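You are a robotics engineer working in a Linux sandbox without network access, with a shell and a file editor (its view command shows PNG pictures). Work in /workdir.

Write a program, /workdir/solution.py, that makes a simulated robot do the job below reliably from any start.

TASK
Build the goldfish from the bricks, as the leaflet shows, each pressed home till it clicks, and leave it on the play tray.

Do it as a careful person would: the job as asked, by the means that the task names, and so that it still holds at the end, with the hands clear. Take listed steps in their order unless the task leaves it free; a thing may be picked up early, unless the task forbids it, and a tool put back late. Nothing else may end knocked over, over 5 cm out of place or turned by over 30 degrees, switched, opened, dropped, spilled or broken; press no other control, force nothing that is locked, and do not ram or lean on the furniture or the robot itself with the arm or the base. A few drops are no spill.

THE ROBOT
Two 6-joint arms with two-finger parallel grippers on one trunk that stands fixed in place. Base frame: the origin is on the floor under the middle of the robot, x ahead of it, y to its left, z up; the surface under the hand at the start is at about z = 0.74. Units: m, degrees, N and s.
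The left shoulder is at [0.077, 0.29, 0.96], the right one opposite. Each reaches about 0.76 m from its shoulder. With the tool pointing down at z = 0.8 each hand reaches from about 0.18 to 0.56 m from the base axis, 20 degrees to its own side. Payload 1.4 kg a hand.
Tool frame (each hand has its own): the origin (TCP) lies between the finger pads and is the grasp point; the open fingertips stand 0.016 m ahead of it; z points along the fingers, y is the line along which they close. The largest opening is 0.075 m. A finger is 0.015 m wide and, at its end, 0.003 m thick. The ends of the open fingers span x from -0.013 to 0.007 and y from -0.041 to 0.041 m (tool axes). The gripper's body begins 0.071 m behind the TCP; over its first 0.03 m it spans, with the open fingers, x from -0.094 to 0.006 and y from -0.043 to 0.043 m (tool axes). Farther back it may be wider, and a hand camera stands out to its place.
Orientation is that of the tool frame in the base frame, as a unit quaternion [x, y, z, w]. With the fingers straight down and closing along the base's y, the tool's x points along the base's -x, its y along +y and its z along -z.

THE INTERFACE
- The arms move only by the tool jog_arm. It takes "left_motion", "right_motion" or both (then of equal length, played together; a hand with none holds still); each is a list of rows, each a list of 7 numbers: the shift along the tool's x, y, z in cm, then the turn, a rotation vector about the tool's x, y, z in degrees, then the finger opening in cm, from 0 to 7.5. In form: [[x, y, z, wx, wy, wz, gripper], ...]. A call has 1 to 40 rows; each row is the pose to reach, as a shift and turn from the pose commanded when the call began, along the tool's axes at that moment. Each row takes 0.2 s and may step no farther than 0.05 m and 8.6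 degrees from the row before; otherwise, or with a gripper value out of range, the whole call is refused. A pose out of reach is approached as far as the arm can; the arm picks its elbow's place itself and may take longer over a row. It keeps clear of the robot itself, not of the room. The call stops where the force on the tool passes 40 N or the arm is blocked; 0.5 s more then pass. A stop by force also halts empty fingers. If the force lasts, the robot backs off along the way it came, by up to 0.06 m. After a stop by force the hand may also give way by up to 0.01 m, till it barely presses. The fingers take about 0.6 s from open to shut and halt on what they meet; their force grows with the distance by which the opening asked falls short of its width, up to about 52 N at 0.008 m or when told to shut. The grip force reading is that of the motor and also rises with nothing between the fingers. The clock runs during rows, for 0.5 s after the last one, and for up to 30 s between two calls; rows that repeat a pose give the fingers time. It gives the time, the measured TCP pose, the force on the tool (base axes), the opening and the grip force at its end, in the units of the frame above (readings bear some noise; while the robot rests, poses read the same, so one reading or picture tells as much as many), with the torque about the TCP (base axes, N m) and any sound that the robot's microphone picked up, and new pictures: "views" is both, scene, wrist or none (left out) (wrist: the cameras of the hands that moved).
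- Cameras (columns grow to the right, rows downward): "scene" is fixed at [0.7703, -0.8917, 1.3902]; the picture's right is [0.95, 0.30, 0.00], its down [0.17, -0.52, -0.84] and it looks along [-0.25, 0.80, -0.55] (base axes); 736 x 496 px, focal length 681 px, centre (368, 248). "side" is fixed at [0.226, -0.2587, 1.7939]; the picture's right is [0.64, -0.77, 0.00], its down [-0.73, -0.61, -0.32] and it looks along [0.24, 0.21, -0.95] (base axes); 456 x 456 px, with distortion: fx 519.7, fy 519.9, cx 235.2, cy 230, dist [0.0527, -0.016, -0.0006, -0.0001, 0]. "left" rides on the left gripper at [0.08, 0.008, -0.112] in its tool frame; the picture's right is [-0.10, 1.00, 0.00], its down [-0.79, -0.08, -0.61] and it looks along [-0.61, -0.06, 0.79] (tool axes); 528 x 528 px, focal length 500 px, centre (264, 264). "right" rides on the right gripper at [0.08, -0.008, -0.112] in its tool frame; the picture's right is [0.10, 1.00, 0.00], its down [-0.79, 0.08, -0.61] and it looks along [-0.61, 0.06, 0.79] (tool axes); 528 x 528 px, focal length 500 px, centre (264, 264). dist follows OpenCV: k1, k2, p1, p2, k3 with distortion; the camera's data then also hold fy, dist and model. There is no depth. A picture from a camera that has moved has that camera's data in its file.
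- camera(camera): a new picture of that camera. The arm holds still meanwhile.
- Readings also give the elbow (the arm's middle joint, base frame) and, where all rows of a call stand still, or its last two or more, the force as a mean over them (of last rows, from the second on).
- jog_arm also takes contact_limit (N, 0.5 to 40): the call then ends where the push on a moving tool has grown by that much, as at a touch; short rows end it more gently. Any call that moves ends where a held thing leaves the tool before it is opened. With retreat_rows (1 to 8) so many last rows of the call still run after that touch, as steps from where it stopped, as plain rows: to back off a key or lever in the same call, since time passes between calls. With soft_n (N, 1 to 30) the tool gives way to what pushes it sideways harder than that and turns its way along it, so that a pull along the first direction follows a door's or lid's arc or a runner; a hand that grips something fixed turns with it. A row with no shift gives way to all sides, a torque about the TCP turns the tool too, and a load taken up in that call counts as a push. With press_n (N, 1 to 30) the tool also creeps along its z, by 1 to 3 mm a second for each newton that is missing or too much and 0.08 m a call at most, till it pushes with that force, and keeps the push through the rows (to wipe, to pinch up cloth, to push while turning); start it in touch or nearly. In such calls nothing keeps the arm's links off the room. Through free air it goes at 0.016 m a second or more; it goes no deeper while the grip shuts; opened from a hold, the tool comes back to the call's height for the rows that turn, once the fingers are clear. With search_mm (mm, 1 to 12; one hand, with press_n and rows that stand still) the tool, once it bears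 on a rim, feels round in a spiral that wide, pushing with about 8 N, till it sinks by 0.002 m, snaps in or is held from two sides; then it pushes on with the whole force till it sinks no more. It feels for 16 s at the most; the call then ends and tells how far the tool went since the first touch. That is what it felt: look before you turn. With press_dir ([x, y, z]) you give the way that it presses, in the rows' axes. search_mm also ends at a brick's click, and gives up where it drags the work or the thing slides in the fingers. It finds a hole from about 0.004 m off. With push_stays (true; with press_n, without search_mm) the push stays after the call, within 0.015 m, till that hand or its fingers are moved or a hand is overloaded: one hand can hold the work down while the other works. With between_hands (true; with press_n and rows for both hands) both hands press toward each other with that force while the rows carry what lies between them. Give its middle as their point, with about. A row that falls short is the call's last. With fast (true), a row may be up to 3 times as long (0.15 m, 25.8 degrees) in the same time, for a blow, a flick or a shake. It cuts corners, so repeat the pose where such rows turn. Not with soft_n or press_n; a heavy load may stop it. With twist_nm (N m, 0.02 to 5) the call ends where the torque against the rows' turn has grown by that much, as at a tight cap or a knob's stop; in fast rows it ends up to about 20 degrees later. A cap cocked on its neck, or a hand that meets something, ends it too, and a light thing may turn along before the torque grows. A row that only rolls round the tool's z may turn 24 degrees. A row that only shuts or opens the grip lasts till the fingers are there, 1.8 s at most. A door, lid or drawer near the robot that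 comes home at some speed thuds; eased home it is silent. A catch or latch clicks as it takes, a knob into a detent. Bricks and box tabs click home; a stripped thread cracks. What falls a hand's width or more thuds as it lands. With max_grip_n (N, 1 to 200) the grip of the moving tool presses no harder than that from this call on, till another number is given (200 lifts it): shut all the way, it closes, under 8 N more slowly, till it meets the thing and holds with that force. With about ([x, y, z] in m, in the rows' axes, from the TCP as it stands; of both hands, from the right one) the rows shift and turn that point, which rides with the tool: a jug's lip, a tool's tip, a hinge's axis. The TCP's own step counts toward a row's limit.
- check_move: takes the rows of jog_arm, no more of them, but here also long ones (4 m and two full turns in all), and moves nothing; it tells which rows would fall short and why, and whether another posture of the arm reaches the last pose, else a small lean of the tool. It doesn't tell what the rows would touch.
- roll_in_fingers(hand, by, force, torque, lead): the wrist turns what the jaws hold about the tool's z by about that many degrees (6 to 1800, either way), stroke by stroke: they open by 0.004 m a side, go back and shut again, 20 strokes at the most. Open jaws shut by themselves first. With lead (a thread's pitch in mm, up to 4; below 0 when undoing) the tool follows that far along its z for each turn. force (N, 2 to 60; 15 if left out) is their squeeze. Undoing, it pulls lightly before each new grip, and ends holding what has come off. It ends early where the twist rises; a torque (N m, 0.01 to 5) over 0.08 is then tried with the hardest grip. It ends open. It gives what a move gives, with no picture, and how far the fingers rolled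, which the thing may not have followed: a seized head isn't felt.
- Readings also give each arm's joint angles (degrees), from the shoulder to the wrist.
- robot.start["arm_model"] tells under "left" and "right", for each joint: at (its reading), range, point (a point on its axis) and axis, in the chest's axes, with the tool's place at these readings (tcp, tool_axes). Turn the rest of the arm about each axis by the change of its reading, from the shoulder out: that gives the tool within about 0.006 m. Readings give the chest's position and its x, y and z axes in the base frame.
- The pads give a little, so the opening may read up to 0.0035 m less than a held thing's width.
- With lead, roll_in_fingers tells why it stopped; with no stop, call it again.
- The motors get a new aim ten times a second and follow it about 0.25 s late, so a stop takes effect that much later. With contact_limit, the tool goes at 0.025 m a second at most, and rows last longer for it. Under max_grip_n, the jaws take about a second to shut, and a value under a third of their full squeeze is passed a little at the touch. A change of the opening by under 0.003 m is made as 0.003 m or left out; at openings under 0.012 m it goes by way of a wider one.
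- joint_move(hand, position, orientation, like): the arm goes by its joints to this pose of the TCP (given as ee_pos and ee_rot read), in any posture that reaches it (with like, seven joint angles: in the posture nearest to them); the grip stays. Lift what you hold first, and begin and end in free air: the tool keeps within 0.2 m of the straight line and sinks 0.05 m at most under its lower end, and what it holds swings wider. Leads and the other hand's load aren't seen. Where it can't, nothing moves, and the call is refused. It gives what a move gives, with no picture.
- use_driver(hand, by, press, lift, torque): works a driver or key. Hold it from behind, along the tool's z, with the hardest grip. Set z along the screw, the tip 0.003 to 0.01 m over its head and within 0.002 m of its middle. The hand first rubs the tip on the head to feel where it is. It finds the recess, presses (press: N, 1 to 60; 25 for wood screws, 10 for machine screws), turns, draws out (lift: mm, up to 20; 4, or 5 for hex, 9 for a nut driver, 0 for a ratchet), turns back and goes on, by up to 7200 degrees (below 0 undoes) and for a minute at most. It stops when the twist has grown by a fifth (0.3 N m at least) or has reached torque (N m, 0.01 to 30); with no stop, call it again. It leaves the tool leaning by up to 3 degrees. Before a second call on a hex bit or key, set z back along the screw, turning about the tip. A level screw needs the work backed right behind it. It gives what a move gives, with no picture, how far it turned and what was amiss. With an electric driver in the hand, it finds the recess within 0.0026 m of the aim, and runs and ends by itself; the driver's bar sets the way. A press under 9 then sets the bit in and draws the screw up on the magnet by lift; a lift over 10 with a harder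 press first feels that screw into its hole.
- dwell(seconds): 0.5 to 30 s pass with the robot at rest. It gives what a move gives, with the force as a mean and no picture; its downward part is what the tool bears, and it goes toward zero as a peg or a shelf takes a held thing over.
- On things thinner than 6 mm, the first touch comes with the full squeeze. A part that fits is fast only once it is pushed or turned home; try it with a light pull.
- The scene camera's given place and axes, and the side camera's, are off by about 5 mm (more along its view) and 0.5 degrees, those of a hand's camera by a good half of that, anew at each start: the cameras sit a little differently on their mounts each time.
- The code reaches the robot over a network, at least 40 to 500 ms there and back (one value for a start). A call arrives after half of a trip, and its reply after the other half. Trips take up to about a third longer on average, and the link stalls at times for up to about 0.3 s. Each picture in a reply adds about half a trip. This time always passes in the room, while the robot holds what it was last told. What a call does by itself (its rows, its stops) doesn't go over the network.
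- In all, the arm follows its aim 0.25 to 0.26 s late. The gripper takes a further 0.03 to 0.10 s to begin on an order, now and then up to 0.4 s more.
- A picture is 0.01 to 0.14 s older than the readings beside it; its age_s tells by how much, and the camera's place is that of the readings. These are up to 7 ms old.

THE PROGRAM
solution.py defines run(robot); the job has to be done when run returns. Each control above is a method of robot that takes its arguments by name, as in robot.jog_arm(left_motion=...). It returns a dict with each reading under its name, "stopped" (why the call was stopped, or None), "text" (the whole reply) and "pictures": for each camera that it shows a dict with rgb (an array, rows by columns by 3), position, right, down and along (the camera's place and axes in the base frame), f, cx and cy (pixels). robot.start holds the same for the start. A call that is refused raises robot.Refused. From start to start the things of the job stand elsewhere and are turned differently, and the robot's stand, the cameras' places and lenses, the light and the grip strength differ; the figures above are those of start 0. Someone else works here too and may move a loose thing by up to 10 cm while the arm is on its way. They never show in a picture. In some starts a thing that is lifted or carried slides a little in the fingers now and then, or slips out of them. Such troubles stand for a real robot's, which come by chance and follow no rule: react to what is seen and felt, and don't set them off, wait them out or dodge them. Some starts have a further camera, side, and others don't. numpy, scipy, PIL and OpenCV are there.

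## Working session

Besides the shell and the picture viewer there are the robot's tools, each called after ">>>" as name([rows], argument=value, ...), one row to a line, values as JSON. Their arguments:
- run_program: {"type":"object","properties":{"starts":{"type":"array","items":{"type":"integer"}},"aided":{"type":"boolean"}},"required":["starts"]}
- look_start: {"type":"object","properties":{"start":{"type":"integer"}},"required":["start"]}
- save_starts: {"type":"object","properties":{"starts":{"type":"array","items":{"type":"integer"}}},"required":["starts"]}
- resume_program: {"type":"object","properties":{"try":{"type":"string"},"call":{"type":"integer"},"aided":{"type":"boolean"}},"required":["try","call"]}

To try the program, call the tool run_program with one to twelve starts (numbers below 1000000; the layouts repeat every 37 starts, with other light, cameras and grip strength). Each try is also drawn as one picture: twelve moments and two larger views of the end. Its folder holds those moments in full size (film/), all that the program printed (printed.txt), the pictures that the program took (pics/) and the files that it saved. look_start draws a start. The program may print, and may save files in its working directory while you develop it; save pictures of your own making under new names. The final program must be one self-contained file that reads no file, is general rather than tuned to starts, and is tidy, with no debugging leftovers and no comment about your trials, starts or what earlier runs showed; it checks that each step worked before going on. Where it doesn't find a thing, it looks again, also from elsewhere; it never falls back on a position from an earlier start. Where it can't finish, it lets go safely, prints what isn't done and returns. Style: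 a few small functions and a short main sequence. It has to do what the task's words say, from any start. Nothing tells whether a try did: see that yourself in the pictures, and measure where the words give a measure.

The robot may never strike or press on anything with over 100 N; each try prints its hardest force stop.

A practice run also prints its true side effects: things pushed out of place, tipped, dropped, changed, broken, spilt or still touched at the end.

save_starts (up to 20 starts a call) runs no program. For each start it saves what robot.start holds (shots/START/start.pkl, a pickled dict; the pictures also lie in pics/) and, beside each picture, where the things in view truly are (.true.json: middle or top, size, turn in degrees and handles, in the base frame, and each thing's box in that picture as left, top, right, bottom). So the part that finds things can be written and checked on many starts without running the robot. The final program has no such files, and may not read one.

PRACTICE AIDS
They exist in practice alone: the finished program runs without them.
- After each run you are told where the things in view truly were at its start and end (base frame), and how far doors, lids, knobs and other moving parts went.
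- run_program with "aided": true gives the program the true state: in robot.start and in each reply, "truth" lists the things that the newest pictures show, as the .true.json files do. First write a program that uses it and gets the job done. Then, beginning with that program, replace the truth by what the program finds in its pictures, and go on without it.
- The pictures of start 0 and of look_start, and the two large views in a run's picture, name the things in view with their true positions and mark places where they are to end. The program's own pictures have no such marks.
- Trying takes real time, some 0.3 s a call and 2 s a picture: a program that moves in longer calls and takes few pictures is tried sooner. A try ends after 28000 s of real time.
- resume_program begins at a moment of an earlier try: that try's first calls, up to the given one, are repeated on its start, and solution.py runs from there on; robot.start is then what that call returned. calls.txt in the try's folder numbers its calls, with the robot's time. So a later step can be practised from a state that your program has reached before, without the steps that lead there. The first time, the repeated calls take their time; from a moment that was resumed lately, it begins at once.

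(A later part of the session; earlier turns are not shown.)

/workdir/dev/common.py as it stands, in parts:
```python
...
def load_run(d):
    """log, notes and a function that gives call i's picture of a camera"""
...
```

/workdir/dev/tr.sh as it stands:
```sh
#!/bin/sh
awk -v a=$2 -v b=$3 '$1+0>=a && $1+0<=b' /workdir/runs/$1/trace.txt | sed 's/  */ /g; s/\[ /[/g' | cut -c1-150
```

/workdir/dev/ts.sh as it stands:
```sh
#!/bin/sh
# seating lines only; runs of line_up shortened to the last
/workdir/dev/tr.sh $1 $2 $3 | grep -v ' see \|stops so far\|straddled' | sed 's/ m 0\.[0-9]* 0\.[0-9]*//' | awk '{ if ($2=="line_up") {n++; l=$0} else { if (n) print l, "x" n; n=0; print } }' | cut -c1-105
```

```bash
cd /workdir/dev && ./ts.sh 028_start572 272 346 | cut -c1-140; echo; ./ts.sh 028_start558 396 408 | cut -c1-140; echo; ./ts.sh 028_start566 374 386 | cut -c1-140; python - <<'E'
from common import *
for run,a,b in (('028_start572',320,346),('028_start558',394,408),('028_start566',374,386)):
    log,notes,pic=load_run(run); print(run)
    for i in range(a,b):
        n,kw,r,*_=log[i]
        if n=='jog_arm':
            h='left' if 'left_motion' in kw else 'right'; print(i,h[0],np.round(r[h+'_ft_force']).astype(int),round(r[h+'_grip_width']*1000),[l[7:] for l in r['text'].split('\n') if 'heard' in l] or '',end=' | ')
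    print()
E
```

```text
272 checked 0.52 0.32 0
272 DONE 11 unclicked 0 merit 0.51 clock 662.8 real 1102
272 STEP 12 red 2x2 sloped brick
272 take red 2x2 sloped brick right yaw -180 tilt 9 tip [0. 0. 7.94] at [477.2 -116.5 744. -112. 0. ]
276 load [-0.66 -0.79 0.29 0.33 0.85 -0.15] 0.5
276 held [0.35 0.21 -1.37 0.93 -2.08 -0.86] 0.5 0.0306
276 put_down [390.8 14.2 744. 159.5 0. ]
277 load [-0.13 -0.16 -0.24 -0.51 -0.42 0.38] 0.47
280 take red 2x2 sloped brick left yaw -180 tilt 2 tip [0. 0. 7.21] at [394.1 13. 744. 160.4 0. ]
289 TROUBLE in straddle the fingers didn't get round the brick
289 RECOVER
294 find_model [498.1 19.3 747.2 -110.2 0.8] 0.6
294 level left [0.34 0.71 -0.62] [-1.83 6.12 -1.88] [497.5 21.3 744. -110.2 0. ]
295 noted left 6 of 6 []
295 plate [497.5 21.3 744. -110.2 0. ]
295 STEP 12 red 2x2 sloped brick
295 take red 2x2 sloped brick left yaw -180 tilt 2 tip [0. 0. 7.21] at [394.8 11.4 744. 160.3 0. ]
302 TROUBLE in straddle the fingers didn't get round the brick
302 RECOVER
306 find_model [497.6 21.6 744. -110.2 0. ] 0.61
306 level left [0.37 0.75 -0.62] [-1.83 6.12 -1.82] [497.6 21.7 744. -110.2 0. ]
307 noted left 6 of 6 []
307 plate [497.6 21.7 744. -110.2 0. ]
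307 STEP 12 red 2x2 sloped brick
307 take red 2x2 sloped brick left yaw -180 tilt 2 tip [0. 0. 11.21] at [391.5 17.5 744. 160.1 0. ]
311 load [-0.84 -2.19 0.41 -0.16 0.27 0.57] 0.57
311 held [-0.95 -0.31 -1.18 -1.49 -2.75 0.73] 0.57 0.0306
312 level left [-0.49 0.26 -0.63] [-1.83 6.12 -0.21] [496.9 25.1 744. -110.2 0. ]
312 finish [2.48 -3.09 36.36 36.18 0.06 0.65] d 0.14 F -0.6
313 come_ne [-5.19 2.49 7.93 7.83 0.01 0.53] d 0.14 F -0.1
313 attempt aim 0.0 0.0 away [-0.04 1. 0. ] side -1 q [-22. 59. 47. 72. 5. -92.]
316 line_up [-1.8 0.05 8.22 8. 0.04 0.89] d 0.14 F 0.3 x3
317 draw_in [-1.02 0.03 3.24 2.98 0.13 0.95] d 0.14 F 4.5
318 press_h [-1.02 0.01 3.26 3.03 0.05 0.85] d 0.14 F 17.9
319 press_h [-1.01 0.03 3.26 3.05 0.26 0.8 ] d 0.14 F 23.3
320 press_h [-1.03 0.05 3.27 3.05 0.24 0.76] d 0.14 F 27.5
321 press_h [-0.98 0.08 3.27 3.08 0.19 0.62] d 0.14 F 31.3
323 draw_in [0.02 0.28 2.44 2.21 0.12 0.84] d 0.14 F 1.4
324 press_h [0.02 0.48 -0.66 -0.81 0.4 0.57] d 0.14 F 18.1
325 press_h [-0.05 0.43 -0.58 -0.75 0.36 0.58] d 0.14 F 24.6
328 checked 0.63 0.15 1
329 find_model [493.3 19.6 746. -110.1 0.6] 0.58
335 tamped [0.5 3. ] 82 tip unclicked 1
335 checked 0.65 0.18 1
345 tamped [2. 3.] 73 tip unclicked 1

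397 checked 0.54 0.22 1
401 heard: pop
404 heard: click
407 tamped [6.5 3. ] 101 tip unclicked 1
407 checked 0.53 0.12 1

375 checked 0.62 0.05 1
379 heard: pop
382 heard: click
385 tamped [5.5 3. ] 101 tip unclicked 1
385 checked 0.58 0.18 1
028_start572
320 l [ 1  0 28] 31  | 321 l [ 2  0 31] 31  | 322 l [ 3 -2  2] 31  | 323 l [0 0 1] 31  | 324 l [ 2 -1 18] 31  | 325 l [-2  4 25] 31  | 326 l [5 0 5] 31  | 327 l [0 1 1] 36  | 328 l [-1  1 -2] 36  | 329 l [ 4 -2  0] 5  | 330 l [1 0 1] 5  | 331 l [0 0 4] 5  | 332 l [-1  0  7] 5  | 333 l [-2  1 13] 5  | 334 l [1 0 1] 5  | 335 l [ 4 -2  0] 5  | 336 l [-5  3 -1] 5  | 337 l [1 0 1] 5  | 338 l [ 1 -1  4] 5  | 339 l [ 3 -2 10] 5  | 340 l [-2  1 13] 5  | 341 l [ 2 -1 22] 5  | 342 l [ 0  1 27] 5  | 343 l [ 0  1 33] 5  | 344 l [-6  4  2] 5  | 345 l [ 1  1 -2] 5  | 
028_start558
394 r [-1  2 21] 31  | 395 r [-1 -1  2] 31  | 396 r [0 0 0] 44  | 397 r [-1  0 -2] 44  | 398 r [ 0 -1  1] 5  | 399 r [ 0 -1  1] 5  | 400 r [0 0 4] 5  | 401 r [0 1 5] 5 ['pop'] | 402 r [ 0  1 13] 5  | 403 r [ 1  0 21] 5  | 404 r [ 2  1 27] 5 ['click'] | 405 r [ 1  1 31] 5  | 406 r [2 1 5] 5  | 407 r [ 2  3 -2] 5  | 
028_start566
374 l [0 0 0] 44  | 375 l [ 1  0 -1] 44  | 376 l [-4  0 -1] 5  | 377 l [ 4 -2  1] 5  | 378 l [-2  0  4] 5  | 379 l [-1  1  6] 5 ['pop'] | 380 l [-2  1 12] 5  | 381 l [-2  1 21] 5  | 382 l [ 0 -1 28] 5 ['click'] | 383 l [-2  0 32] 5  | 384 l [ 6 -1  5] 5  | 385 l [-3  1 -1] 5  | 
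```

```bash
cd /workdir && ls && wc -l src/* && cat build.sh && cat src/a_geom.py src/c_arm.py
```

```text
build.sh
dev
pics
runs
shots
solution.py
src
start0
  203 src/a_geom.py
  222 src/b2_find.py
  175 src/b_vision.py
  227 src/c_arm.py
  281 src/d_plan.py
   65 src/e_scene.py
  192 src/f_job.py
  189 src/g_handle.py
  249 src/h_seat.py
  108 src/z_main.py
 1911 total
#!/bin/sh
# usage: build.sh [extra dev files]   -> solution.py ; dev/solution.py is the plain build for offline tests
cd /workdir; cat src/a_geom.py src/b_vision.py src/b2_find.py src/c_arm.py $(ls src/[d-z]*.py 2>/dev/null) > dev/solution.py; cat dev/solution.py "$@" > solution.py
"""Builds the brick goldfish on the blue base plate with two soft arms and their hand cameras."""
from contextlib import suppress
from functools import cache
from itertools import permutations, product

import cv2
import numpy as np
from numpy.linalg import inv, norm
from scipy.spatial.transform import Rotation

# ---------------------------------------------------------------- frames

UP = np.array([0.0, 0.0, 1.0])


def frame(rot=np.eye(3), pos=(0, 0, 0)):
    pose = np.eye(4)
    pose[:3, :3], pose[:3, 3] = rot, pos
    return pose


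def turn(axes, degrees):
    return Rotation.from_euler(axes, degrees, degrees=True).as_matrix()


def flat(x, y, z, yaw=0.0):
    return frame(turn('z', yaw), (x, y, z))


def twist(step):
    return frame(Rotation.from_rotvec(step[3:]).as_matrix(), step[:3])


def untwist(pose):
    return np.r_[pose[:3, 3], Rotation.from_matrix(pose[:3, :3]).as_rotvec()]


def apply(pose, points):
    return points @ pose[:3, :3].T + pose[:3, 3]


def raised(pose, height):
    return flat(0, 0, height) @ pose


def yaw_of(pose):
    return np.degrees(np.arctan2(pose[1, 0], pose[0, 0]))


def lean_of(pose):
    return np.degrees(np.arccos(np.clip(pose[2, 2], -1, 1)))


def unit(vector):
    return vector / norm(vector)


def wrap(angle, period=360.0):
    return (angle + period / 2) % period - period / 2


def segment(a, b, step=0.002):
    """Points on a straight edge, each with the edge's direction."""
    a, b = np.array(a, float), np.array(b, float)
    count = max(int(norm(b - a) / step), 1)
    along = (np.arange(count)[:, None] + 0.5) / count
    return np.hstack([a + along * (b - a), np.tile((b - a) / norm(b - a), (count, 1))])


def circle(x, y, z, radius, count):
    a = (np.arange(count) + 0.5) * 2 * np.pi / count
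    return np.stack([x + radius * np.cos(a), y + radius * np.sin(a), z + 0 * a,
                     -np.sin(a), np.cos(a), 0 * a], 1)


# ---------------------------------------------------------------- bricks

PITCH, PLATE, SEAM, FACETED = 0.016, 0.0064, 0.00025, 0.983
STUD_HEIGHT, STUD_RADIUS, STUD_BORE = 0.004, 0.00468, 0.00288
TRAY_TOP, TRAY_HALF = 0.744, np.array([0.317, 0.137])


class Shape:
    """A kind of brick. Origin: the middle of its underside; a slope runs down toward +x."""

    def __init__(self, colour, length, width, plates, form='box'):
        self.colour, self.length, self.width, self.form = colour, length, width, form
        self.name = f"{colour} {width}x{length} " + {'box': '', 'round': 'round ', 'slope': 'sloped '}[form] \
            + ('plate' if plates == 1 else 'brick')
        a, b, h = length * PITCH / 2 - SEAM, width * PITCH / 2 - SEAM, plates * PLATE
        a, b = (FACETED * a, FACETED * b) if form == 'round' else (a, b)
        self.height, self.extent = h, np.array([a, b, (h + STUD_HEIGHT) / 2])
        self.middle = self.extent * UP
        self.period = 360 if form == 'slope' else 180 if length > width else 90 if length > 1 else 30
        self.studs = np.array([((i - (length - 1) / 2) * PITCH, (j - (width - 1) / 2) * PITCH)
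                               for i in range(1 if form == 'slope' else length) for j in range(width)])
        self.cylinders = np.array([(x, y, STUD_RADIUS, h, h + STUD_HEIGHT) for x, y in self.studs]
                                  + [(0, 0, a, 0, h)] * (form == 'round'))
        edges, planes = [], []
        if form == 'round':
            edges += [circle(0, 0, z, a, 24 * length) for z in (0, h)]
            self.corners = np.vstack(edges)[::3, :3]
        else:
            front = [(a, PLATE), (PITCH - SEAM - a, h)] if form == 'slope' else [(a, h)]
            profile = [(-a, 0), (a, 0), *front, (-a, h)]
            planes += [(0, 1, 0, b), (0, -1, 0, b)]
            for (x0, z0), (x1, z1) in zip(profile, profile[1:] + profile[:1]):
                edges += [segment((x0, y, z0), (x1, y, z1)) for y in (-b, b)]
                edges.append(segment((x0, -b, z0), (x0, b, z0)))
                normal = np.array([z1 - z0, 0, x0 - x1]) / np.hypot(z1 - z0, x0 - x1)
                planes.append((*normal, normal @ (x0, 0, z0)))
            self.corners = np.array([(x, y, z) for x, z in profile for y in (-b, b)])
        for x, y in self.studs:
            edges += [circle(x, y, h + STUD_HEIGHT, STUD_RADIUS, 16), circle(x, y, h, STUD_RADIUS, 16),
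                      circle(x, y, h + STUD_HEIGHT, STUD_BORE, 16)]
        self.edges, self.planes = np.vstack(edges), np.array(planes)

    def outline(self, eye):
        """The fixed edges, and the flanks of the round parts as they show from `eye`."""
        x, y, radius, low, high = self.cylinders.T
        bearing = np.arctan2(eye[1] - y, eye[0] - x)
        spread = np.arccos(np.minimum(radius / np.hypot(eye[0] - x, eye[1] - y), 1))
        edges = [self.edges]
        for a in (bearing - spread, bearing + spread):
            for share in (np.arange(8) + 0.5) / 8:
                keep = (high - low > 0.005) | (int(share * 8) % 4 == 2)
                edges.append(np.stack([x + radius * np.cos(a), y + radius * np.sin(a),
                                       low + share * (high - low), 0 * a, 0 * a, 1 + 0 * a], 1)[keep])
        return np.vstack(edges)

    def hides(self, points, eye, grow):
        """Which of the points this brick, grown by `grow`, covers as seen from `eye`."""
        ray, (x, y, radius, low, high) = eye - points + 1e-9, self.cylinders.T
        dx, dy = points[:, :1] - x, points[:, 1:2] - y
        a, b = ray[:, :1] ** 2 + ray[:, 1:2] ** 2, dx * ray[:, :1] + dy * ray[:, 1:2]
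        root = np.sqrt(np.maximum(b * b - a * (dx * dx + dy * dy - (radius + grow) ** 2), 0))
        below, above = (low - grow - points[:, 2:]) / ray[:, 2:], (high + grow - points[:, 2:]) / ray[:, 2:]
        enter = np.maximum((-b - root) / a, np.minimum(below, above)).clip(0)
        leave = np.minimum((-b + root) / a, np.maximum(below, above)).clip(None, 1)
        hidden = (enter < leave).any(1)
        if len(self.planes):
            rate = ray @ self.planes[:, :3].T
            cross = (self.planes[:, 3] + grow - points @ self.planes[:, :3].T) / rate
            hidden |= np.where(rate < 0, cross, 0).max(1).clip(0) < np.where(rate > 0, cross, 1).min(1).clip(None, 1)
        return hidden

    def touches(self, points, grow):
        """Whether any of the points lies in this brick, grown by `grow`."""
        points = points[(np.abs(points - self.middle) < self.extent + grow).all(1)]
        if not len(points):
            return False
        x, y, radius, low, high = self.cylinders.T
        inside = (np.hypot(points[:, :1] - x, points[:, 1:2] - y) < radius + grow) \
            & (points[:, 2:] > low - grow) & (points[:, 2:] < high + grow)
        return inside.any() or (len(self.planes) > 0
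                                and (points @ self.planes[:, :3].T < self.planes[:, 3] + grow).all(1).any())


def squared(pose):
    """The pose without its lean, if that is slight."""
    return flat(*pose[:3, 3], yaw_of(pose)) if lean_of(pose) < 5 else pose


def on_table(pose):
    return flat(*pose[:2, 3], TRAY_TOP, yaw_of(pose))


def spins(shape, pose):
    """All poses in which the brick looks the same."""
    return np.array([pose @ flat(0, 0, 0, yaw) for yaw in range(0, 360, shape.period)])


BASE = Shape('blue', 10, 6, 1)
ORANGE_SLOPE = Shape('orange', 2, 2, 3, 'slope')
EYE = Shape('black', 1, 1, 3, 'round')


def seat(column, level, yaw=0.0, row=3.0):
    """A place on the base plate: the brick's middle in studs from the corner, its underside in plates."""
    return flat((column - 5) * PITCH, (row - 3) * PITCH, (level + 1) * PLATE, yaw)


LEAFLET = [
    (Shape('green', 2, 2, 3, 'round'), seat(2, 0)),
    (Shape('light blue', 3, 2, 3), seat(5.5, 0)),
    (Shape('green', 2, 2, 1, 'round'), seat(2, 3)),
    (Shape('white', 4, 2, 1), seat(5, 3)),
    (Shape('orange', 4, 2, 3), seat(3, 4)),
    (Shape('orange', 3, 2, 3), seat(6.5, 4)),
    (Shape('yellow', 4, 2, 1), seat(5, 7, 90)),
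    (Shape('orange', 4, 2, 1), seat(2, 7)),
    (Shape('orange', 3, 2, 1), seat(7.5, 7)),
    (ORANGE_SLOPE, seat(3, 8, 180)),
    (Shape('orange', 2, 2, 3), seat(5, 8)),
    (Shape('red', 2, 2, 3, 'slope'), seat(1, 8)),
    (Shape('white', 2, 1, 3), seat(6.5, 8, 90)),
    (EYE, seat(7.5, 8, row=2.5)),
    (EYE, seat(7.5, 8, row=3.5)),
    (Shape('red', 3, 2, 3, 'slope'), seat(4.5, 11, 180)),
    (ORANGE_SLOPE, seat(7, 11)),
]




# ---------------------------------------------------------------- the arms

HANDS = ('left', 'right')
ROOT = {'left': np.array([0.06, 0.3, 0.96]), 'right': np.array([0.06, -0.3, 0.96])}
UPPER_ARM, FOREARM, WRIST, HAND = 0.264, 0.2522, 0.0741, 0.1662
FINGER_SET, SHOULDER_SET, ELBOW_SET, FINGERTIP = 0.044, 0.02, np.radians(13.76), 0.016
# Joints, in degrees: bearing, shoulder, elbow, wrist pitch, wrist side, roll.
LOWEST, HIGHEST = np.array([-140, -60, 20, -87, -87, -117]), np.array([140, 117, 170, 87, 87, 117])
RESERVE = np.array([10, 10, 17, 6, 15, 12])
STIFFNESS = np.array([80, 75, 75, 10, 10, 10])
LAG = np.array([0.28, 0.65, 0.5, 0.45, 0.6, 0.35])
RUN_UP = np.array([0, 2.2, 0, 2.0, 2.4, 2.0])
WIDEST = 0.075


class Trouble(Exception):
    """A step didn't work out."""


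class Stopped(Trouble):
    """The robot ended a move by itself."""


def forward(hand, joints):
    bearing, shoulder, elbow, pitch, side, roll = np.radians(joints)
    out = np.array([np.cos(bearing), np.sin(bearing), 0])

    def link(angle):
        return np.sin(angle) * out + np.cos(angle) * UP

    total = shoulder + elbow + pitch
    z = np.cos(side) * link(total) + np.sin(side) * np.array([-out[1], out[0], 0])
    x = np.cos(roll) * link(total + np.pi / 2) + np.sin(roll) * np.cross(z, link(total + np.pi / 2))
    wrist = ROOT[hand] + SHOULDER_SET * out + UPPER_ARM * link(shoulder) \
        + FOREARM * link(shoulder + elbow - ELBOW_SET) + WRIST * link(total)
    return frame(np.stack([x, np.cross(z, x), z], 1), wrist + HAND * z + FINGER_SET * x)


def inverse(hand, poses):
    """Joints for one or many tool poses; beyond reach, those of the stretched arm."""
    x, z = poses[..., :3, 0], poses[..., :3, 2]
    wrist = poses[..., :3, 3] - FINGER_SET * x - HAND * z - ROOT[hand]
    bearing = np.arctan2(wrist[..., 1], wrist[..., 0])
    c, s = np.cos(bearing), np.sin(bearing)
    (x_out, x_side, x_up), (z_out, z_side, z_up), (out, _, up) = (
        (v[..., 0] * c + v[..., 1] * s, v[..., 1] * c - v[..., 0] * s, v[..., 2]) for v in (x, z, wrist))
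    total, side = np.arctan2(z_out, z_up) % (2 * np.pi), np.arcsin(np.clip(z_side, -1, 1))
    out, up = out - SHOULDER_SET - WRIST * np.sin(total), up - WRIST * np.cos(total)
    length = np.clip(np.hypot(out, up), 0.05, UPPER_ARM + FOREARM - 0.0012)
    elbow = np.arccos((length ** 2 - UPPER_ARM ** 2 - FOREARM ** 2) / (2 * UPPER_ARM * FOREARM)) + ELBOW_SET
    shoulder = np.arctan2(out, up) - np.arccos((UPPER_ARM ** 2 + length ** 2 - FOREARM ** 2) / (2 * UPPER_ARM * length))
    roll = np.arctan2(x_side / np.cos(side), x_out * np.cos(total) - x_up * np.sin(total))
    return np.degrees(np.stack([bearing, shoulder, elbow, total - shoulder - elbow, side, roll], -1))


def leeway(hand, poses):
    """How far the joints keep from their limits, as a share of what they should keep in reserve."""
    joints = inverse(hand, poses)
    return (np.minimum(joints - LOWEST, HIGHEST - joints) / RESERVE).min(-1)


def jacobian(hand, joints, point):
    """How a point that rides with the tool shifts, and how the tool turns, for each radian of each joint."""
    here, columns = inv(forward(hand, joints)), []
    for step in np.eye(6) * 0.01:
        change = forward(hand, joints + step) @ here
        columns.append(np.r_[apply(change, point) - point, untwist(change)[3:]] / np.radians(0.01))
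    return np.array(columns).T


def pointing(yaw, tilt):
    """Fingers down, the camera looking toward `yaw`, then tilted so that they point that way too."""
    return turn('ZY', [yaw, -tilt]) @ np.diag([-1.0, 1.0, -1.0])


def between(hand, start, end, stride):
    """Even steps in the joints, none of which shifts the tool by much more than `stride`."""
    step = untwist(inv(forward(hand, start)) @ forward(hand, end))
    count = int(max(norm(step[:3]), norm(step[3:]) / 3, np.abs(end - start).max() / 200) / stride) + 1
    return [start + (end - start) * k / count for k in range(1, count + 1)]


class Arm:
    """One arm. Its poses are the readings, put right by what its camera has shown against the base plate."""

    def __init__(self, robot, hand):
        self.robot, self.hand, self.reply = robot, hand, robot.start
        self.error, self.offset, self.mount = np.eye(3), np.zeros(3), np.eye(4)
        self.command, self.adrift, self.lags = self.joints(), False, np.array([LAG, LAG])
        self.opening, self.load, self.clicks = WIDEST, None, 0

    def value(self, name):
        return self.reply[f'{self.hand}_{name}']

    def width(self):
        return self.value('grip_width')

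    def reading(self):
        return frame(Rotation.from_quat(self.value('ee_rot')).as_matrix(), self.value('ee_pos'))

    def joints(self):
        return inverse(self.hand, self.reading())

    def swing(self, poses):
        x, y = poses[..., :2, 3].reshape(-1, 2).mean(0) - ROOT[self.hand][:2]
        return np.array([(x, -y, 0), (y, x, 0), (0, 0, np.hypot(x, y))]) / np.hypot(x, y)

    def tool(self, joints=None):
        pose = frame(pos=self.offset) @ (self.reading() if joints is None else forward(self.hand, joints))
        return frame(self.swing(pose) @ self.error @ self.swing(pose).T @ pose[:3, :3], pose[:3, 3])

    def as_read(self, poses):
        """What the readings would be with the tool at one or many poses."""
        read, swing = poses.copy(), self.swing(poses)
        read[..., :3, :3] = swing @ self.error.T @ swing.T @ poses[..., :3, :3]
        read[..., :3, 3] -= self.offset
        return read

    def joints_for(self, pose):
        return inverse(self.hand, self.as_read(pose)).clip(LOWEST, HIGHEST)

    def level(self, pose, yaw=None):
        """Learns from the base plate, which lies flat on the tray but was seen at `pose`; returns where it is then."""
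        seen, swing = inv(self.tool()) @ pose, self.swing(self.tool())
        fix = turn('z', yaw_of(pose) if yaw is None else yaw) @ pose[:3, :3].T
        self.error = swing.T @ fix @ swing @ self.error
        self.offset[2] += TRAY_TOP - (self.tool() @ seen)[2, 3]
        return self.tool() @ seen

    def carried(self):
        return [(self.load.shape, self.tool() @ self.load.pose)] if self.load else []

    def view(self):
        picture = (self.reply.get('pictures') or {}).get(self.hand) \
            or self.robot.camera(camera=self.hand)['pictures'][self.hand]
        view = View(picture, self.tool() @ self.mount)
        view.cover_hand(self.mount, self.width())
        return view

    def reset(self):
        """In free air: makes the commanded pose, from which all rows count, a known one."""
        self.command, self.adrift = self.joints().clip(LOWEST + 1, HIGHEST - 1), False
        pose = forward(self.hand, self.command)
        self.reply = self.robot.joint_move(hand=self.hand, position=pose[:3, 3].tolist(),
                                           orientation=Rotation.from_matrix(pose[:3, :3]).as_quat().tolist())

    def play(self, path, opening=None, look=False):
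        """Commands the joint positions one after another, in as many rows and calls as they need."""
        self.opening = self.opening if opening is None else float(np.clip(opening, 0, WIDEST))
        path = np.clip([self.command, *path], LOWEST, HIGHEST)
        path = [joints for start, end in zip(path, path[1:]) for joints in between(self.hand, start, end, 0.04)]
        while path:
            batch, path, back = path[:40], path[40:], inv(forward(self.hand, self.command))
            steps = [untwist(back @ forward(self.hand, joints)) for joints in batch]
            rows = [np.r_[step[:3] * 100, np.degrees(step[3:]), self.opening * 100].tolist() for step in steps]
            options = {'views': 'wrist'} if look and not path else {}
            self.reply = self.robot.jog_arm(**{f'{self.hand}_motion': rows}, **options)
            self.command = batch[-1]
            heard = ' '.join(line for line in self.reply['text'].splitlines() if line.startswith('heard'))
            self.clicks += heard.count('click') - heard.count('pop')
            if self.reply['stopped'] or 'out of reach' in self.reply['text']:
                self.command, self.adrift = self.joints(), True
                raise Stopped(f"the {self.hand} arm was stopped: {self.reply['stopped'] or 'out of reach'}")

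    def glide(self, path, opening=None, look=False, stride=0.032):
        """Moves through the joint positions, leading each joint by as much as its friction holds it back."""
        at, lead, rows, commands = self.joints(), np.zeros(6), [], []
        for start, end in zip([at, *path], path):
            steps = [start, *between(self.hand, start, end, stride)]
            rows += [*steps[1:-1], 0.35 * steps[-2] + 0.65 * end, end]
        for joints in rows + rows[-1:]:
            moving = np.abs(joints - at) > 0.15
            lead, at = np.where(moving, LAG * np.sign(joints - at), lead), np.where(moving, joints, at)
            commands.append(joints + lead)
        self.play(commands, opening, look)

    def move(self, *poses, opening=None, look=False):
        self.glide([self.joints_for(pose) for pose in poses], opening, look, stride=0.014)

    def grip(self, opening):
        """Works the fingers once the arm bears on nothing; returns how wide they stand then."""
        if np.abs(self.command - self.joints()).max() > 2:
            self.relax()
        with suppress(Stopped):
            self.play([self.joints()] * 4, opening)
        return self.width()

    def axes(self):
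        """As rows: outward in the plane of the arm, across that plane, and up."""
        return turn('z', self.joints()[0]).T

    def rates(self, point):
        """How a point shifts (m) and the tool turns (degrees) in these axes, for each degree of each joint."""
        shift, spin = np.split(jacobian(self.hand, self.joints(), point - self.offset), 2)
        return np.vstack([np.radians(self.axes() @ shift), self.axes() @ spin])

    def nudge(self, turns, sides):
        """Turns joints by less than they stick: each backs off to the given side and comes in with a run-up."""
        sides, goal, which = sides * (turns != 0), self.joints() + turns, (np.int8(sides > 0), range(6))
        self.play([goal + sides * (share * RUN_UP - self.lags[which]) for share in (1, 0.7, 0.3, 0, 0)], look=True)
        short = np.clip(sides * (self.joints() - goal), -0.3, 0.3)
        self.lags[which] = np.clip(self.lags[which] + 0.3 * short, 0.4 * LAG, 1.6 * LAG)

    def bear(self, point, shift, force):
        """Shifts a point within the plane of the arm and then pushes there; both are given as (outward, up)."""
        rates, turns = self.rates(point), np.zeros(6)
        turns[1:4] = np.linalg.solve(rates[[0, 2, 4], 1:4], [*shift, 0])
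        there = self.joints() + turns
        push = np.degrees(np.degrees(force @ rates[[0, 2]]) / STIFFNESS)
        if shift[1]:
            there += LAG * np.clip(turns / 0.3, -1, 1)
            path = [*np.linspace(self.command, there, 4)[1:], there + push / 2]
        else:
            path = np.linspace(self.command, there + push, 5)[1:-1]
        self.play([*path, there + push, there + push], look=True)

    def press(self, pose, point, force):
        """Holds the tool to a pose while it pushes straight down at a point."""
        goal = self.joints_for(pose) - np.degrees(np.degrees(force * self.rates(point)[2]) / STIFFNESS)
        with suppress(Stopped):
            self.play([*np.linspace(self.command, goal, 5)[1:], goal], look=True)

    def relax(self):
        with suppress(Stopped):
            self.play(np.linspace(self.command, self.joints(), 3)[1:])
```

```bash
cd /workdir && cat src/d_plan.py src/e_scene.py
```

```text
# ---------------------------------------------------------------- planning grips

TILTS = (-12, -5, 2, 9, 16, 23, 30, 36, 42)
STEEPEST_FIT, LONGEST_LEVER = 25, 0.009
CAMERA = np.array([0.08, 0, -0.112, 1])
TAIL_ROOT, HEAD_ROOT = -0.058, 0.033  # Along the base plate. A hard push beyond them may prise the fish apart.


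@cache
def hand_points(shut, wide, grow):
    """Points on the gripper's body, its camera and its fingers as they open from `shut` to `wide`."""
    points = []
    for z in np.r_[16:-14:-3, -14:-60:-7] / 1000:
        flare = np.interp(-z, [-0.016, 0.056], [-0.0066, -0.067])
        thick = np.interp(-z, [-0.016, 0.0114, 0.03, 0.056], [0.0026, 0.0075, 0.0147, 0.03])
        points += [(x, side * y, z) for x in np.linspace(flare - grow, 0.006 + grow, 5)
                   for y in np.linspace(shut / 2 - 0.001, wide / 2 + thick + grow, 3) for side in (1, -1)]
    body = np.mgrid[-0.1:0.014:7j, -0.06:0.06:7j, -0.1:-0.058:2j]
    camera = np.mgrid[0.066:0.112:4j, -0.028:0.028:4j, -0.144:-0.1:4j]
    wrist = np.mgrid[-0.12:0.03:2j, -0.075:0.075:2j, -0.18:0:1j]
    return np.vstack([points, *(grid.reshape(3, -1).T for grid in (body, camera, wrist))])


def clear_of(parts, points, grow=0.0):
    return not any(shape.touches(apply(inv(pose), points), grow) for shape, pose in parts)


def hidden_share(things, shape, pose, cameras):
    """For each camera position, how much of a brick the things hide."""
    spots = apply(pose, shape.middle + shape.extent * list(product((-0.7, 0.7), (-0.7, 0.7), [0.3])))
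    return np.mean([np.any([other.hides(apply(inv(place), cameras), apply(inv(place), spot), 0.002)
                            for other, place in things], axis=0) for spot in spots], axis=0)


def blindness(scene, brick, pose, tools):
    """For each tool pose, the cost of not seeing all of the brick from there."""
    cameras = (tools @ CAMERA)[..., :3].reshape(-1, 3)
    return 12 * hidden_share(scene.things(brick), brick.shape, pose, cameras).reshape(tools.shape[:-2]) ** 2


class Grip:
    """A way to hold something: the tool's pose in the thing's axes, and how awkward that is."""

    def __init__(self, yaw, tilt, tip, width, cost, play=0.007, above=0.0):
        self.yaw, self.tilt, self.width, self.wide = yaw, tilt, width, min(width + 2 * play, WIDEST)
        self.tip = np.array(tip) + 0.006 * abs(np.sin(np.radians(tilt))) * UP
        self.pose = frame(pointing(yaw, tilt), self.tip) @ flat(0, 0, -FINGERTIP)
        self.approach, self.by_stud, self.midway = raised(self.pose, above), above < 0, not above and tip[2] > PLATE
        self.cost = cost + min((tilt - 6) ** 2 / 400, abs(tilt - 6) / 10)

    def wear(self, options):
        """Makes this grip and those like it dearer, so that a fresh try tends to go another way."""
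        for grip in [self] + [option for option in options if option.yaw == self.yaw]:
            grip.cost += 0.35


@cache
def grips(shape):
    """The ways to take an upright brick by its sides; an eye may be taken by its stud, too."""
    found = []
    for yaw in range(0, 360, 30 if shape.form == 'round' else 90):
        length, width = 2 * shape.extent[:2][::-1 if yaw % 180 else 1]
        by_lip = shape.form == 'slope' and yaw % 180
        heights = [0.0012] if shape.height == PLATE or by_lip else [0.007] if shape is EYE else [0.007, 0.011]
        shifts = (0, -0.008, 0.008) if length > 0.04 else (0, -0.002, 0.002) if length < 0.02 else (0,)
        for tilt, height, shift in product(TILTS, heights, shifts):
            tip = turn('z', yaw) @ (shift, 0, height)
            found.append(Grip(yaw, tilt, tip, width, 0.3 * (height > 0.01) + 0.4 * (width > 0.04) + 2 * bool(by_lip)))
        if shape is EYE:
            found += [Grip(yaw, tilt, (0, 0, shape.height + 0.0002), 2 * STUD_RADIUS, 1.5 + abs(tilt) / 10, 0.009, -0.0035)
                      for tilt in TILTS if abs(tilt) < 20]
    return found


@cache
def odd_grips(shape):
    """The ways to take a brick by its sides from any direction, at need only by one end."""
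    found = []
    for yaw, tilt in product(range(0, 360, 15 if shape.form == 'round' else 90), range(-172, 180, 8)):
        length, width = 2 * shape.extent[:2][::-1 if yaw % 180 else 1]
        height = PLATE if shape.form == 'slope' and yaw % 180 else shape.height
        way = pointing(yaw, tilt)[:, 2]
        inside = min(length / norm(way[:2]), height / abs(way[2])) / 2
        tips = [((0.012 - inside) * way, 0), ((0.006 - inside) * way, 1.5)] \
            + [((0.005 - length / 2) * unit(way * (1, 1, 0)), 3)] * (shape.form != 'round')
        found += [Grip(yaw, tilt, tip + (height / 2 - 0.006 * norm(way[:2])) * UP, width, cost, 0.005)
                  for tip, cost in tips]
    return found


class Step:
    """One brick of the leaflet: the studs that take it, the ways off its neighbours and the grips that fit there."""

    def __init__(self, shape, place, earlier):
        self.shape, self.place, self.balks = shape, place, 0
        self.near = [(other, inv(place) @ pose) for other, pose in alone(BASE) + earlier]
        studs = np.vstack([apply(pose, np.insert(other.studs, 2, other.height, 1)) for other, pose in self.near])
        self.studs = studs[(np.abs(studs) < (*shape.extent[:2], 0.001)).all(1)]
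        overhang = max(TAIL_ROOT - apply(place, self.studs.mean(0))[0], 0)
        self.centre = self.studs.mean(0) + overhang * place[0, :3]
        top = (*self.centre[:2].clip(shape.studs.min(0), shape.studs.max(0)), shape.height + STUD_HEIGHT + 0.001)
        presses = [(top, 0.0)] + [((shape.extent[0], 0, PLATE + 0.009), 0.0)] * bool(overhang) \
            + [((-PITCH / 4, 0, PLATE), 0.035)] * (shape.form == 'slope' and not overhang)
        self.presses = [(apply(place, np.array(spot)), width) for spot, width in presses]
        flanks = shape.edges[:, :3] * (1, 1, 0) + PLATE / 2 * UP
        ways = np.array([(1, 0, 0), (-1, 0, 0), (0, 1, 0), (0, -1, 0)])
        level = [(other, pose) for other, pose in self.near if abs(pose[2, 3]) < 0.001]
        self.ways = ways[[not clear_of(level, flanks - 0.002 * way) for way in ways]]
        self.grips = [grip for grip in grips(shape) if grip.tilt < STEEPEST_FIT
                      and self.lever(grip) < LONGEST_LEVER and self.allows(grip, 0.001)]
        self.tools = np.array([grip.pose for grip in self.grips])
        self.drawbacks = np.array([60 * self.lever(grip) + self.tightness(grip) for grip in self.grips])

    def costs(self):
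        return self.drawbacks + [grip.cost for grip in self.grips]

    def lever(self, grip):
        return norm((grip.tip - self.centre)[:2])

    def tightness(self, grip):
        return sum(cost for margin, cost in ((0.002, 2), (0.003, 0.7)) if grip.midway and not self.allows(grip, margin))

    def allows(self, grip, margin):
        """A grip midway up a brick needs its margin downward as well."""
        return self.suits(raised(grip.pose, -margin * grip.midway), grip.width, margin)

    def suits(self, tool, width, margin=0.0):
        """Whether the hand, at this pose in the brick's axes, keeps off what is built already."""
        return clear_of(self.near, apply(tool, hand_points(width, width + 0.004, margin)))


def strain(arm, tools):
    """How awkward it is for an arm to work at each tool pose and a little above it; infinite if it can't."""
    tools = arm.as_read(tools)
    spare = np.minimum(leeway(arm.hand, tools), leeway(arm.hand, raised(tools, 0.025)) + 0.3)
    return np.interp(spare, [0.45, 1, 1.6], [7, 1, 0], left=np.inf)


def cheapest(costs):
    """The indices of the finite costs, the lowest first."""
    order = np.argsort(costs, axis=None)[:np.isfinite(costs).sum()]
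    return zip(*np.unravel_index(order, np.shape(costs)))


def seat_costs(arm, step, base):
    """By grip, the cost of fitting a brick. Into a corner it has to be drawn along the plane of the arm."""
    seat = base @ step.place
    slants = step.ways @ seat[:3, :3].T @ arm.swing(seat)[:, 0]
    crosswise = min(slants.max(initial=0), -slants.min(initial=0))
    askew = inverse(arm.hand, seat @ step.tools)[:, 4]
    return strain(arm, seat @ step.tools) + step.costs() + 15 * crosswise + (askew / 20) ** 2


def direct_costs(scene, step, pose):
    """By arm, spin and grip: the cost of taking a brick from `pose` to its seat without changing the grip."""
    sources = spins(step.shape, pose)[:, None] @ step.tools
    seats = np.array([seat_costs(arm, step, scene.base) for arm in scene.arms])
    seats[seats > seats.min() + max(3.5, 2.5 * step.balks)] = np.inf
    fussy = 6 * np.array([grip.by_stud for grip in step.grips])  # These close best across the plane of the arm.
    return np.array([strain(arm, sources) + seat + fussy * np.abs(sources[..., :3, 1] @ arm.swing(pose)[:, 0])
                     for arm, seat in zip(scene.arms, seats)])


def direct_route(scene, step, brick, pose):
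    """Arm, grip and source pose for fitting the brick in one go if it lay at `pose`, or None."""
    blind = blindness(scene, brick, pose, spins(step.shape, pose)[:, None] @ step.tools)
    for hand, spin, number in cheapest(direct_costs(scene, step, pose) + np.where(blind < 5, blind, np.inf)):
        grip, source = step.grips[number], spins(step.shape, pose)[spin]
        if scene.room_for(grip, source, brick) and scene.room_for(grip, scene.base @ step.place, brick, model=False):
            return scene.arms[hand], grip, source
    return None


def ferry_route(scene, brick, options, target):
    """Arm, grip and source pose for moving a loose brick to the target, or None."""
    tools, costs = np.array([grip.pose for grip in options]), np.array([grip.cost for grip in options])
    sources = spins(brick.shape, brick.pose)
    costs = costs + blindness(scene, brick, brick.pose, sources[:, None] @ tools)
    costs = [strain(arm, sources[:, None] @ tools) + strain(arm, target @ tools) + costs for arm in scene.arms]
    for hand, spin, number in cheapest(np.array(costs)):
        if scene.room_for(options[number], sources[spin], brick) and scene.room_for(options[number], target, brick):
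            return scene.arms[hand], options[number], sources[spin]
    return None


def detour(scene, step, brick):
    """A route to a free spot from which the brick can be fitted in one go, and the pose for it there, if any."""
    stops, cramped = scene.free_places(brick, yaw_of(scene.base) + np.arange(0, brick.shape.period, 30))
    options = [grip for grip in grips(brick.shape) if norm(grip.tip[:2]) < 0.001 and not grip.by_stud]
    tools, costs = np.array([grip.pose for grip in options]), np.array([grip.cost for grip in options])
    sources = spins(brick.shape, brick.pose)[:, None] @ tools
    blind = blindness(scene, brick, brick.pose, sources)
    fetch = [(strain(arm, sources) + blind).min(0) + costs for arm in scene.arms]
    totals = [min((cost + strain(arm, stop @ tools)).min() for arm, cost in zip(scene.arms, fetch))
              + direct_costs(scene, step, stop).min() + norm((stop - brick.pose)[:2, 3]) for stop in stops]
    for number, in cheapest(totals + cramped):
        route = ferry_route(scene, brick, options, stops[number])
        if route and direct_route(scene, step, brick, stops[number]):
            return route, stops[number]
    return None, None


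def rescue_route(scene, brick):
    """Arm, grip and source pose for picking up a brick that lies awkwardly, from near its top if possible, or None."""
    options = odd_grips(brick.shape)
    tools, costs = brick.pose @ np.array([grip.pose for grip in options]), np.array([grip.cost for grip in options])
    steep = tools[:, 2, 2] < -np.cos(np.radians(max(TILTS) + 3))
    costs += np.where(steep, blindness(scene, brick, brick.pose, tools), np.inf)
    for hand, number in cheapest(np.array([strain(arm, tools) + costs for arm in scene.arms])):
        if scene.room_for(options[number], brick.pose, brick):
            return scene.arms[hand], options[number], brick.pose
    return None


def parking_place(scene, arm):
    """A free pose on the tray at which the arm can set its brick down, as upright as its grip allows."""
    load, tool, here = arm.load, inv(arm.load.pose), arm.tool()[:3, 3]
    tilt = np.degrees(np.arctan2(-tool[2, 0], -tool[2, 2]))
    lean = frame(tool[:3, :3] @ turn('y', tilt - np.clip(tilt, -36, max(TILTS))) @ tool[:3, :3].T)
    lean = flat(*-apply(lean, load.shape.middle)[:2], -apply(lean, load.shape.edges[:, :3])[:, 2].min()) @ lean
    stops, cramped = scene.free_places(load, range(0, 360, 15))
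    far = 4 * norm(stops[:, :3, 3] - here, axis=1) + 12 * norm(stops[:, :3, 3] - ROOT[arm.hand], axis=1)
    stops = stops @ lean
    for number, in cheapest(strain(arm, stops @ tool) + far + cramped):
        points = apply(stops[number] @ tool, hand_points(arm.width(), arm.width() + 0.014, 0.002))
        if scene.clear(points + 0.004 * UP):
            return stops[number]
    raise Trouble(f"there is no room to set the {load.shape.name} down")


def tamping_route(scene, spot, width):
    """Arm and grip for pressing the model down at a spot, with the fingertips or by its sides; None if it is covered."""
    options = [Grip(yaw, tilt, spot, width, 0, *((0.007, 0.0) if width else (0.0023, 0.005)))
               for yaw in range(0, 360, 180 if width else 30) for tilt in TILTS[1:6]]
    tools, costs = np.array([grip.pose for grip in options]), np.array([grip.cost for grip in options])
    for hand, number in cheapest(np.array([strain(arm, scene.base @ tools) + costs
                                           + 3 * norm((arm.tool() - scene.base)[:3, 3]) for arm in scene.arms])):
        if scene.room_for(options[number], scene.base):
            return scene.arms[hand], options[number]
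    return None


@cache
def plate_grips():
    """The ways to take the base plate by a short run of its studs."""
    found = []
    for yaw, tilt, (x, y) in product(range(0, 360, 90), TILTS[1:7], BASE.studs):
        if (np.abs((x, y)) + np.abs(turn('z', yaw)[:2, 1]) * PITCH < BASE.extent[:2]).all():
            tip = np.array([x, y, PLATE + 0.0004]) + turn('z', yaw) @ (0.004 * np.clip(tilt / 20, -1, 1), 0, 0)
            found.append(Grip(yaw, tilt, tip, 2 * (PITCH + STUD_RADIUS), 15 * np.hypot(x, y) + abs(tilt) / 15, 0.002))
    return found


def plate_route(scene, target):
    """Arm and grip for sliding the base plate to the target, or None."""
    tools, costs = np.array([grip.pose for grip in plate_grips()]), np.array([grip.cost for grip in plate_grips()])
    bricks = [(shape, pose) for shape, pose in scene.things() if shape is not BASE]
    for hand, number in cheapest(np.array([strain(arm, scene.base @ tools) + strain(arm, target @ tools) + costs
                                           for arm in scene.arms])):
        grip = plate_grips()[number]
        if clear_of(bricks, apply(scene.base @ grip.pose, hand_points(grip.width, grip.wide, 0.004))) \
                and scene.room_for(grip, target, model=False):
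            return scene.arms[hand], grip
    return None


def workload(scene, steps):
    """A function that tells how much work the steps would be with the base plate at a given pose."""
    lying = [[brick.pose for brick in scene.loose if brick.shape is step.shape] for step in steps]
    fetch = [[np.min([strain(arm, spins(step.shape, pose)[:, None] @ step.tools).min(0) for pose in poses]
                     + [np.full(len(step.grips), 2.5)], axis=0) + step.costs() for step, poses in zip(steps, lying)]
             for arm in scene.arms]
    tools = np.vstack([step.place @ step.tools for step in steps])
    firsts = np.cumsum([0] + [len(step.grips) for step in steps[:-1]])

    def work(base):
        costs = np.minimum(*(np.hstack(cost) + strain(arm, base @ tools) for arm, cost in zip(scene.arms, fetch)))
        return np.minimum.reduceat(costs, firsts).clip(None, 40).sum()
    return work


# ---------------------------------------------------------------- what is where

EASEL_LEAN = np.tan(np.radians(27))


class Scene:
    """The arms, the tray, the base plate with what is built on it, and the loose bricks."""

    def __init__(self, arms, tray, base):
        self.arms, self.tray, self.base = arms, tray, base
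        self.built, self.loose, self.merit = alone(BASE), [], 0.6

    def merge(self, seen, wanted):
        """Keeps, of the known and the newly seen bricks, the surest ones that the wanted shapes allow."""
        bricks, self.loose = sorted(self.loose + seen, key=lambda brick: -brick.score), []
        for brick in bricks:
            middle = apply(brick.pose, brick.shape.middle)
            if sum(known.shape is brick.shape for known in self.loose) < wanted.count(brick.shape) \
                    and self.within_reach(middle) and clear_of(self.things(), middle[None], 0.002):
                self.loose.append(brick)

    def within_reach(self, point):
        along, beyond, height = apply(inv(self.tray), point)
        return abs(along) < TRAY_HALF[0] + 0.12 and -TRAY_HALF[1] - 0.15 < beyond < TRAY_HALF[1] + 0.01 and height > -0.008

    def things(self, without=None, model=True):
        return [(brick.shape, brick.pose) for brick in self.loose if brick is not without] \
            + [(shape, self.base @ place) for shape, place in self.built if model]

    def clear(self, points, without=None, model=True, grow=0.0):
        """Whether the points keep off the table, the bricks and the leaflet that leans behind the tray."""
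        _, beyond, height = apply(inv(self.tray), points).T
        return height.min() > -0.006 and (beyond - height * EASEL_LEAN).max() < TRAY_HALF[1] + 0.012 \
            and clear_of(self.things(without, model), points, grow)

    def room_for(self, grip, pose, without=None, model=True):
        return self.clear(apply(pose @ grip.pose, hand_points(grip.width, grip.wide, 0.002)), without, model)

    def on_tray(self, points, margin):
        return (np.abs(apply(inv(self.tray), points)[:, :2]) < TRAY_HALF - margin).all()

    def free_places(self, brick, yaws):
        """Poses on the tray where the brick could lie, turned any way, and a cost for those that are cramped."""
        radius, things = norm(brick.shape.extent[:2]), self.things(brick)
        ends = TRAY_HALF - radius - 0.022
        spots = apply(self.tray, np.mgrid[-1:1:25j, -1:1:9j, 0:1].reshape(3, -1).T * (*ends, 0))
        disc = np.vstack([circle(0, 0, 0.003, share * radius + 0.008, 16)[:, :3] for share in (0, 0.5, 1)])
        spots = [spot for spot in spots if clear_of(things, spot + disc, 0.003)]
        poses = np.reshape([flat(*spot[:2], TRAY_TOP, yaw) for spot in spots for yaw in yaws], (-1, 4, 4))
        return poses, np.repeat([not clear_of(things, spot + disc, 0.013) for spot in spots], len(yaws))

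    def plate_places(self, needed):
        """Poses to which the base plate can slide straight over the tray, with the model off the needed points."""
        rim = BASE.edges[BASE.edges[:, 2] == 0][::4, :3] + 0.003 * UP
        loose = self.things(model=False)
        for along, across, yaw in product(np.arange(-9, 10) * 0.02, np.arange(-12, 13) * 0.012, range(-30, 31, 10)):
            shift = self.tray[:3, :2] @ (along, across)
            way = [flat(*self.base[:3, 3] + share * shift, yaw_of(self.base) + share * yaw)
                   for share in (1, 0.75, 0.5, 0.25)[:3 + (norm(shift) > 0.12)]]
            if self.on_tray(apply(way[0], BASE.corners), 0.018) \
                    and clear_of(self.built, apply(inv(way[0]), needed), 0.012) \
                    and clear_of(loose, np.vstack([apply(pose, rim) for pose in way]), 0.016):
                yield way[0]
```

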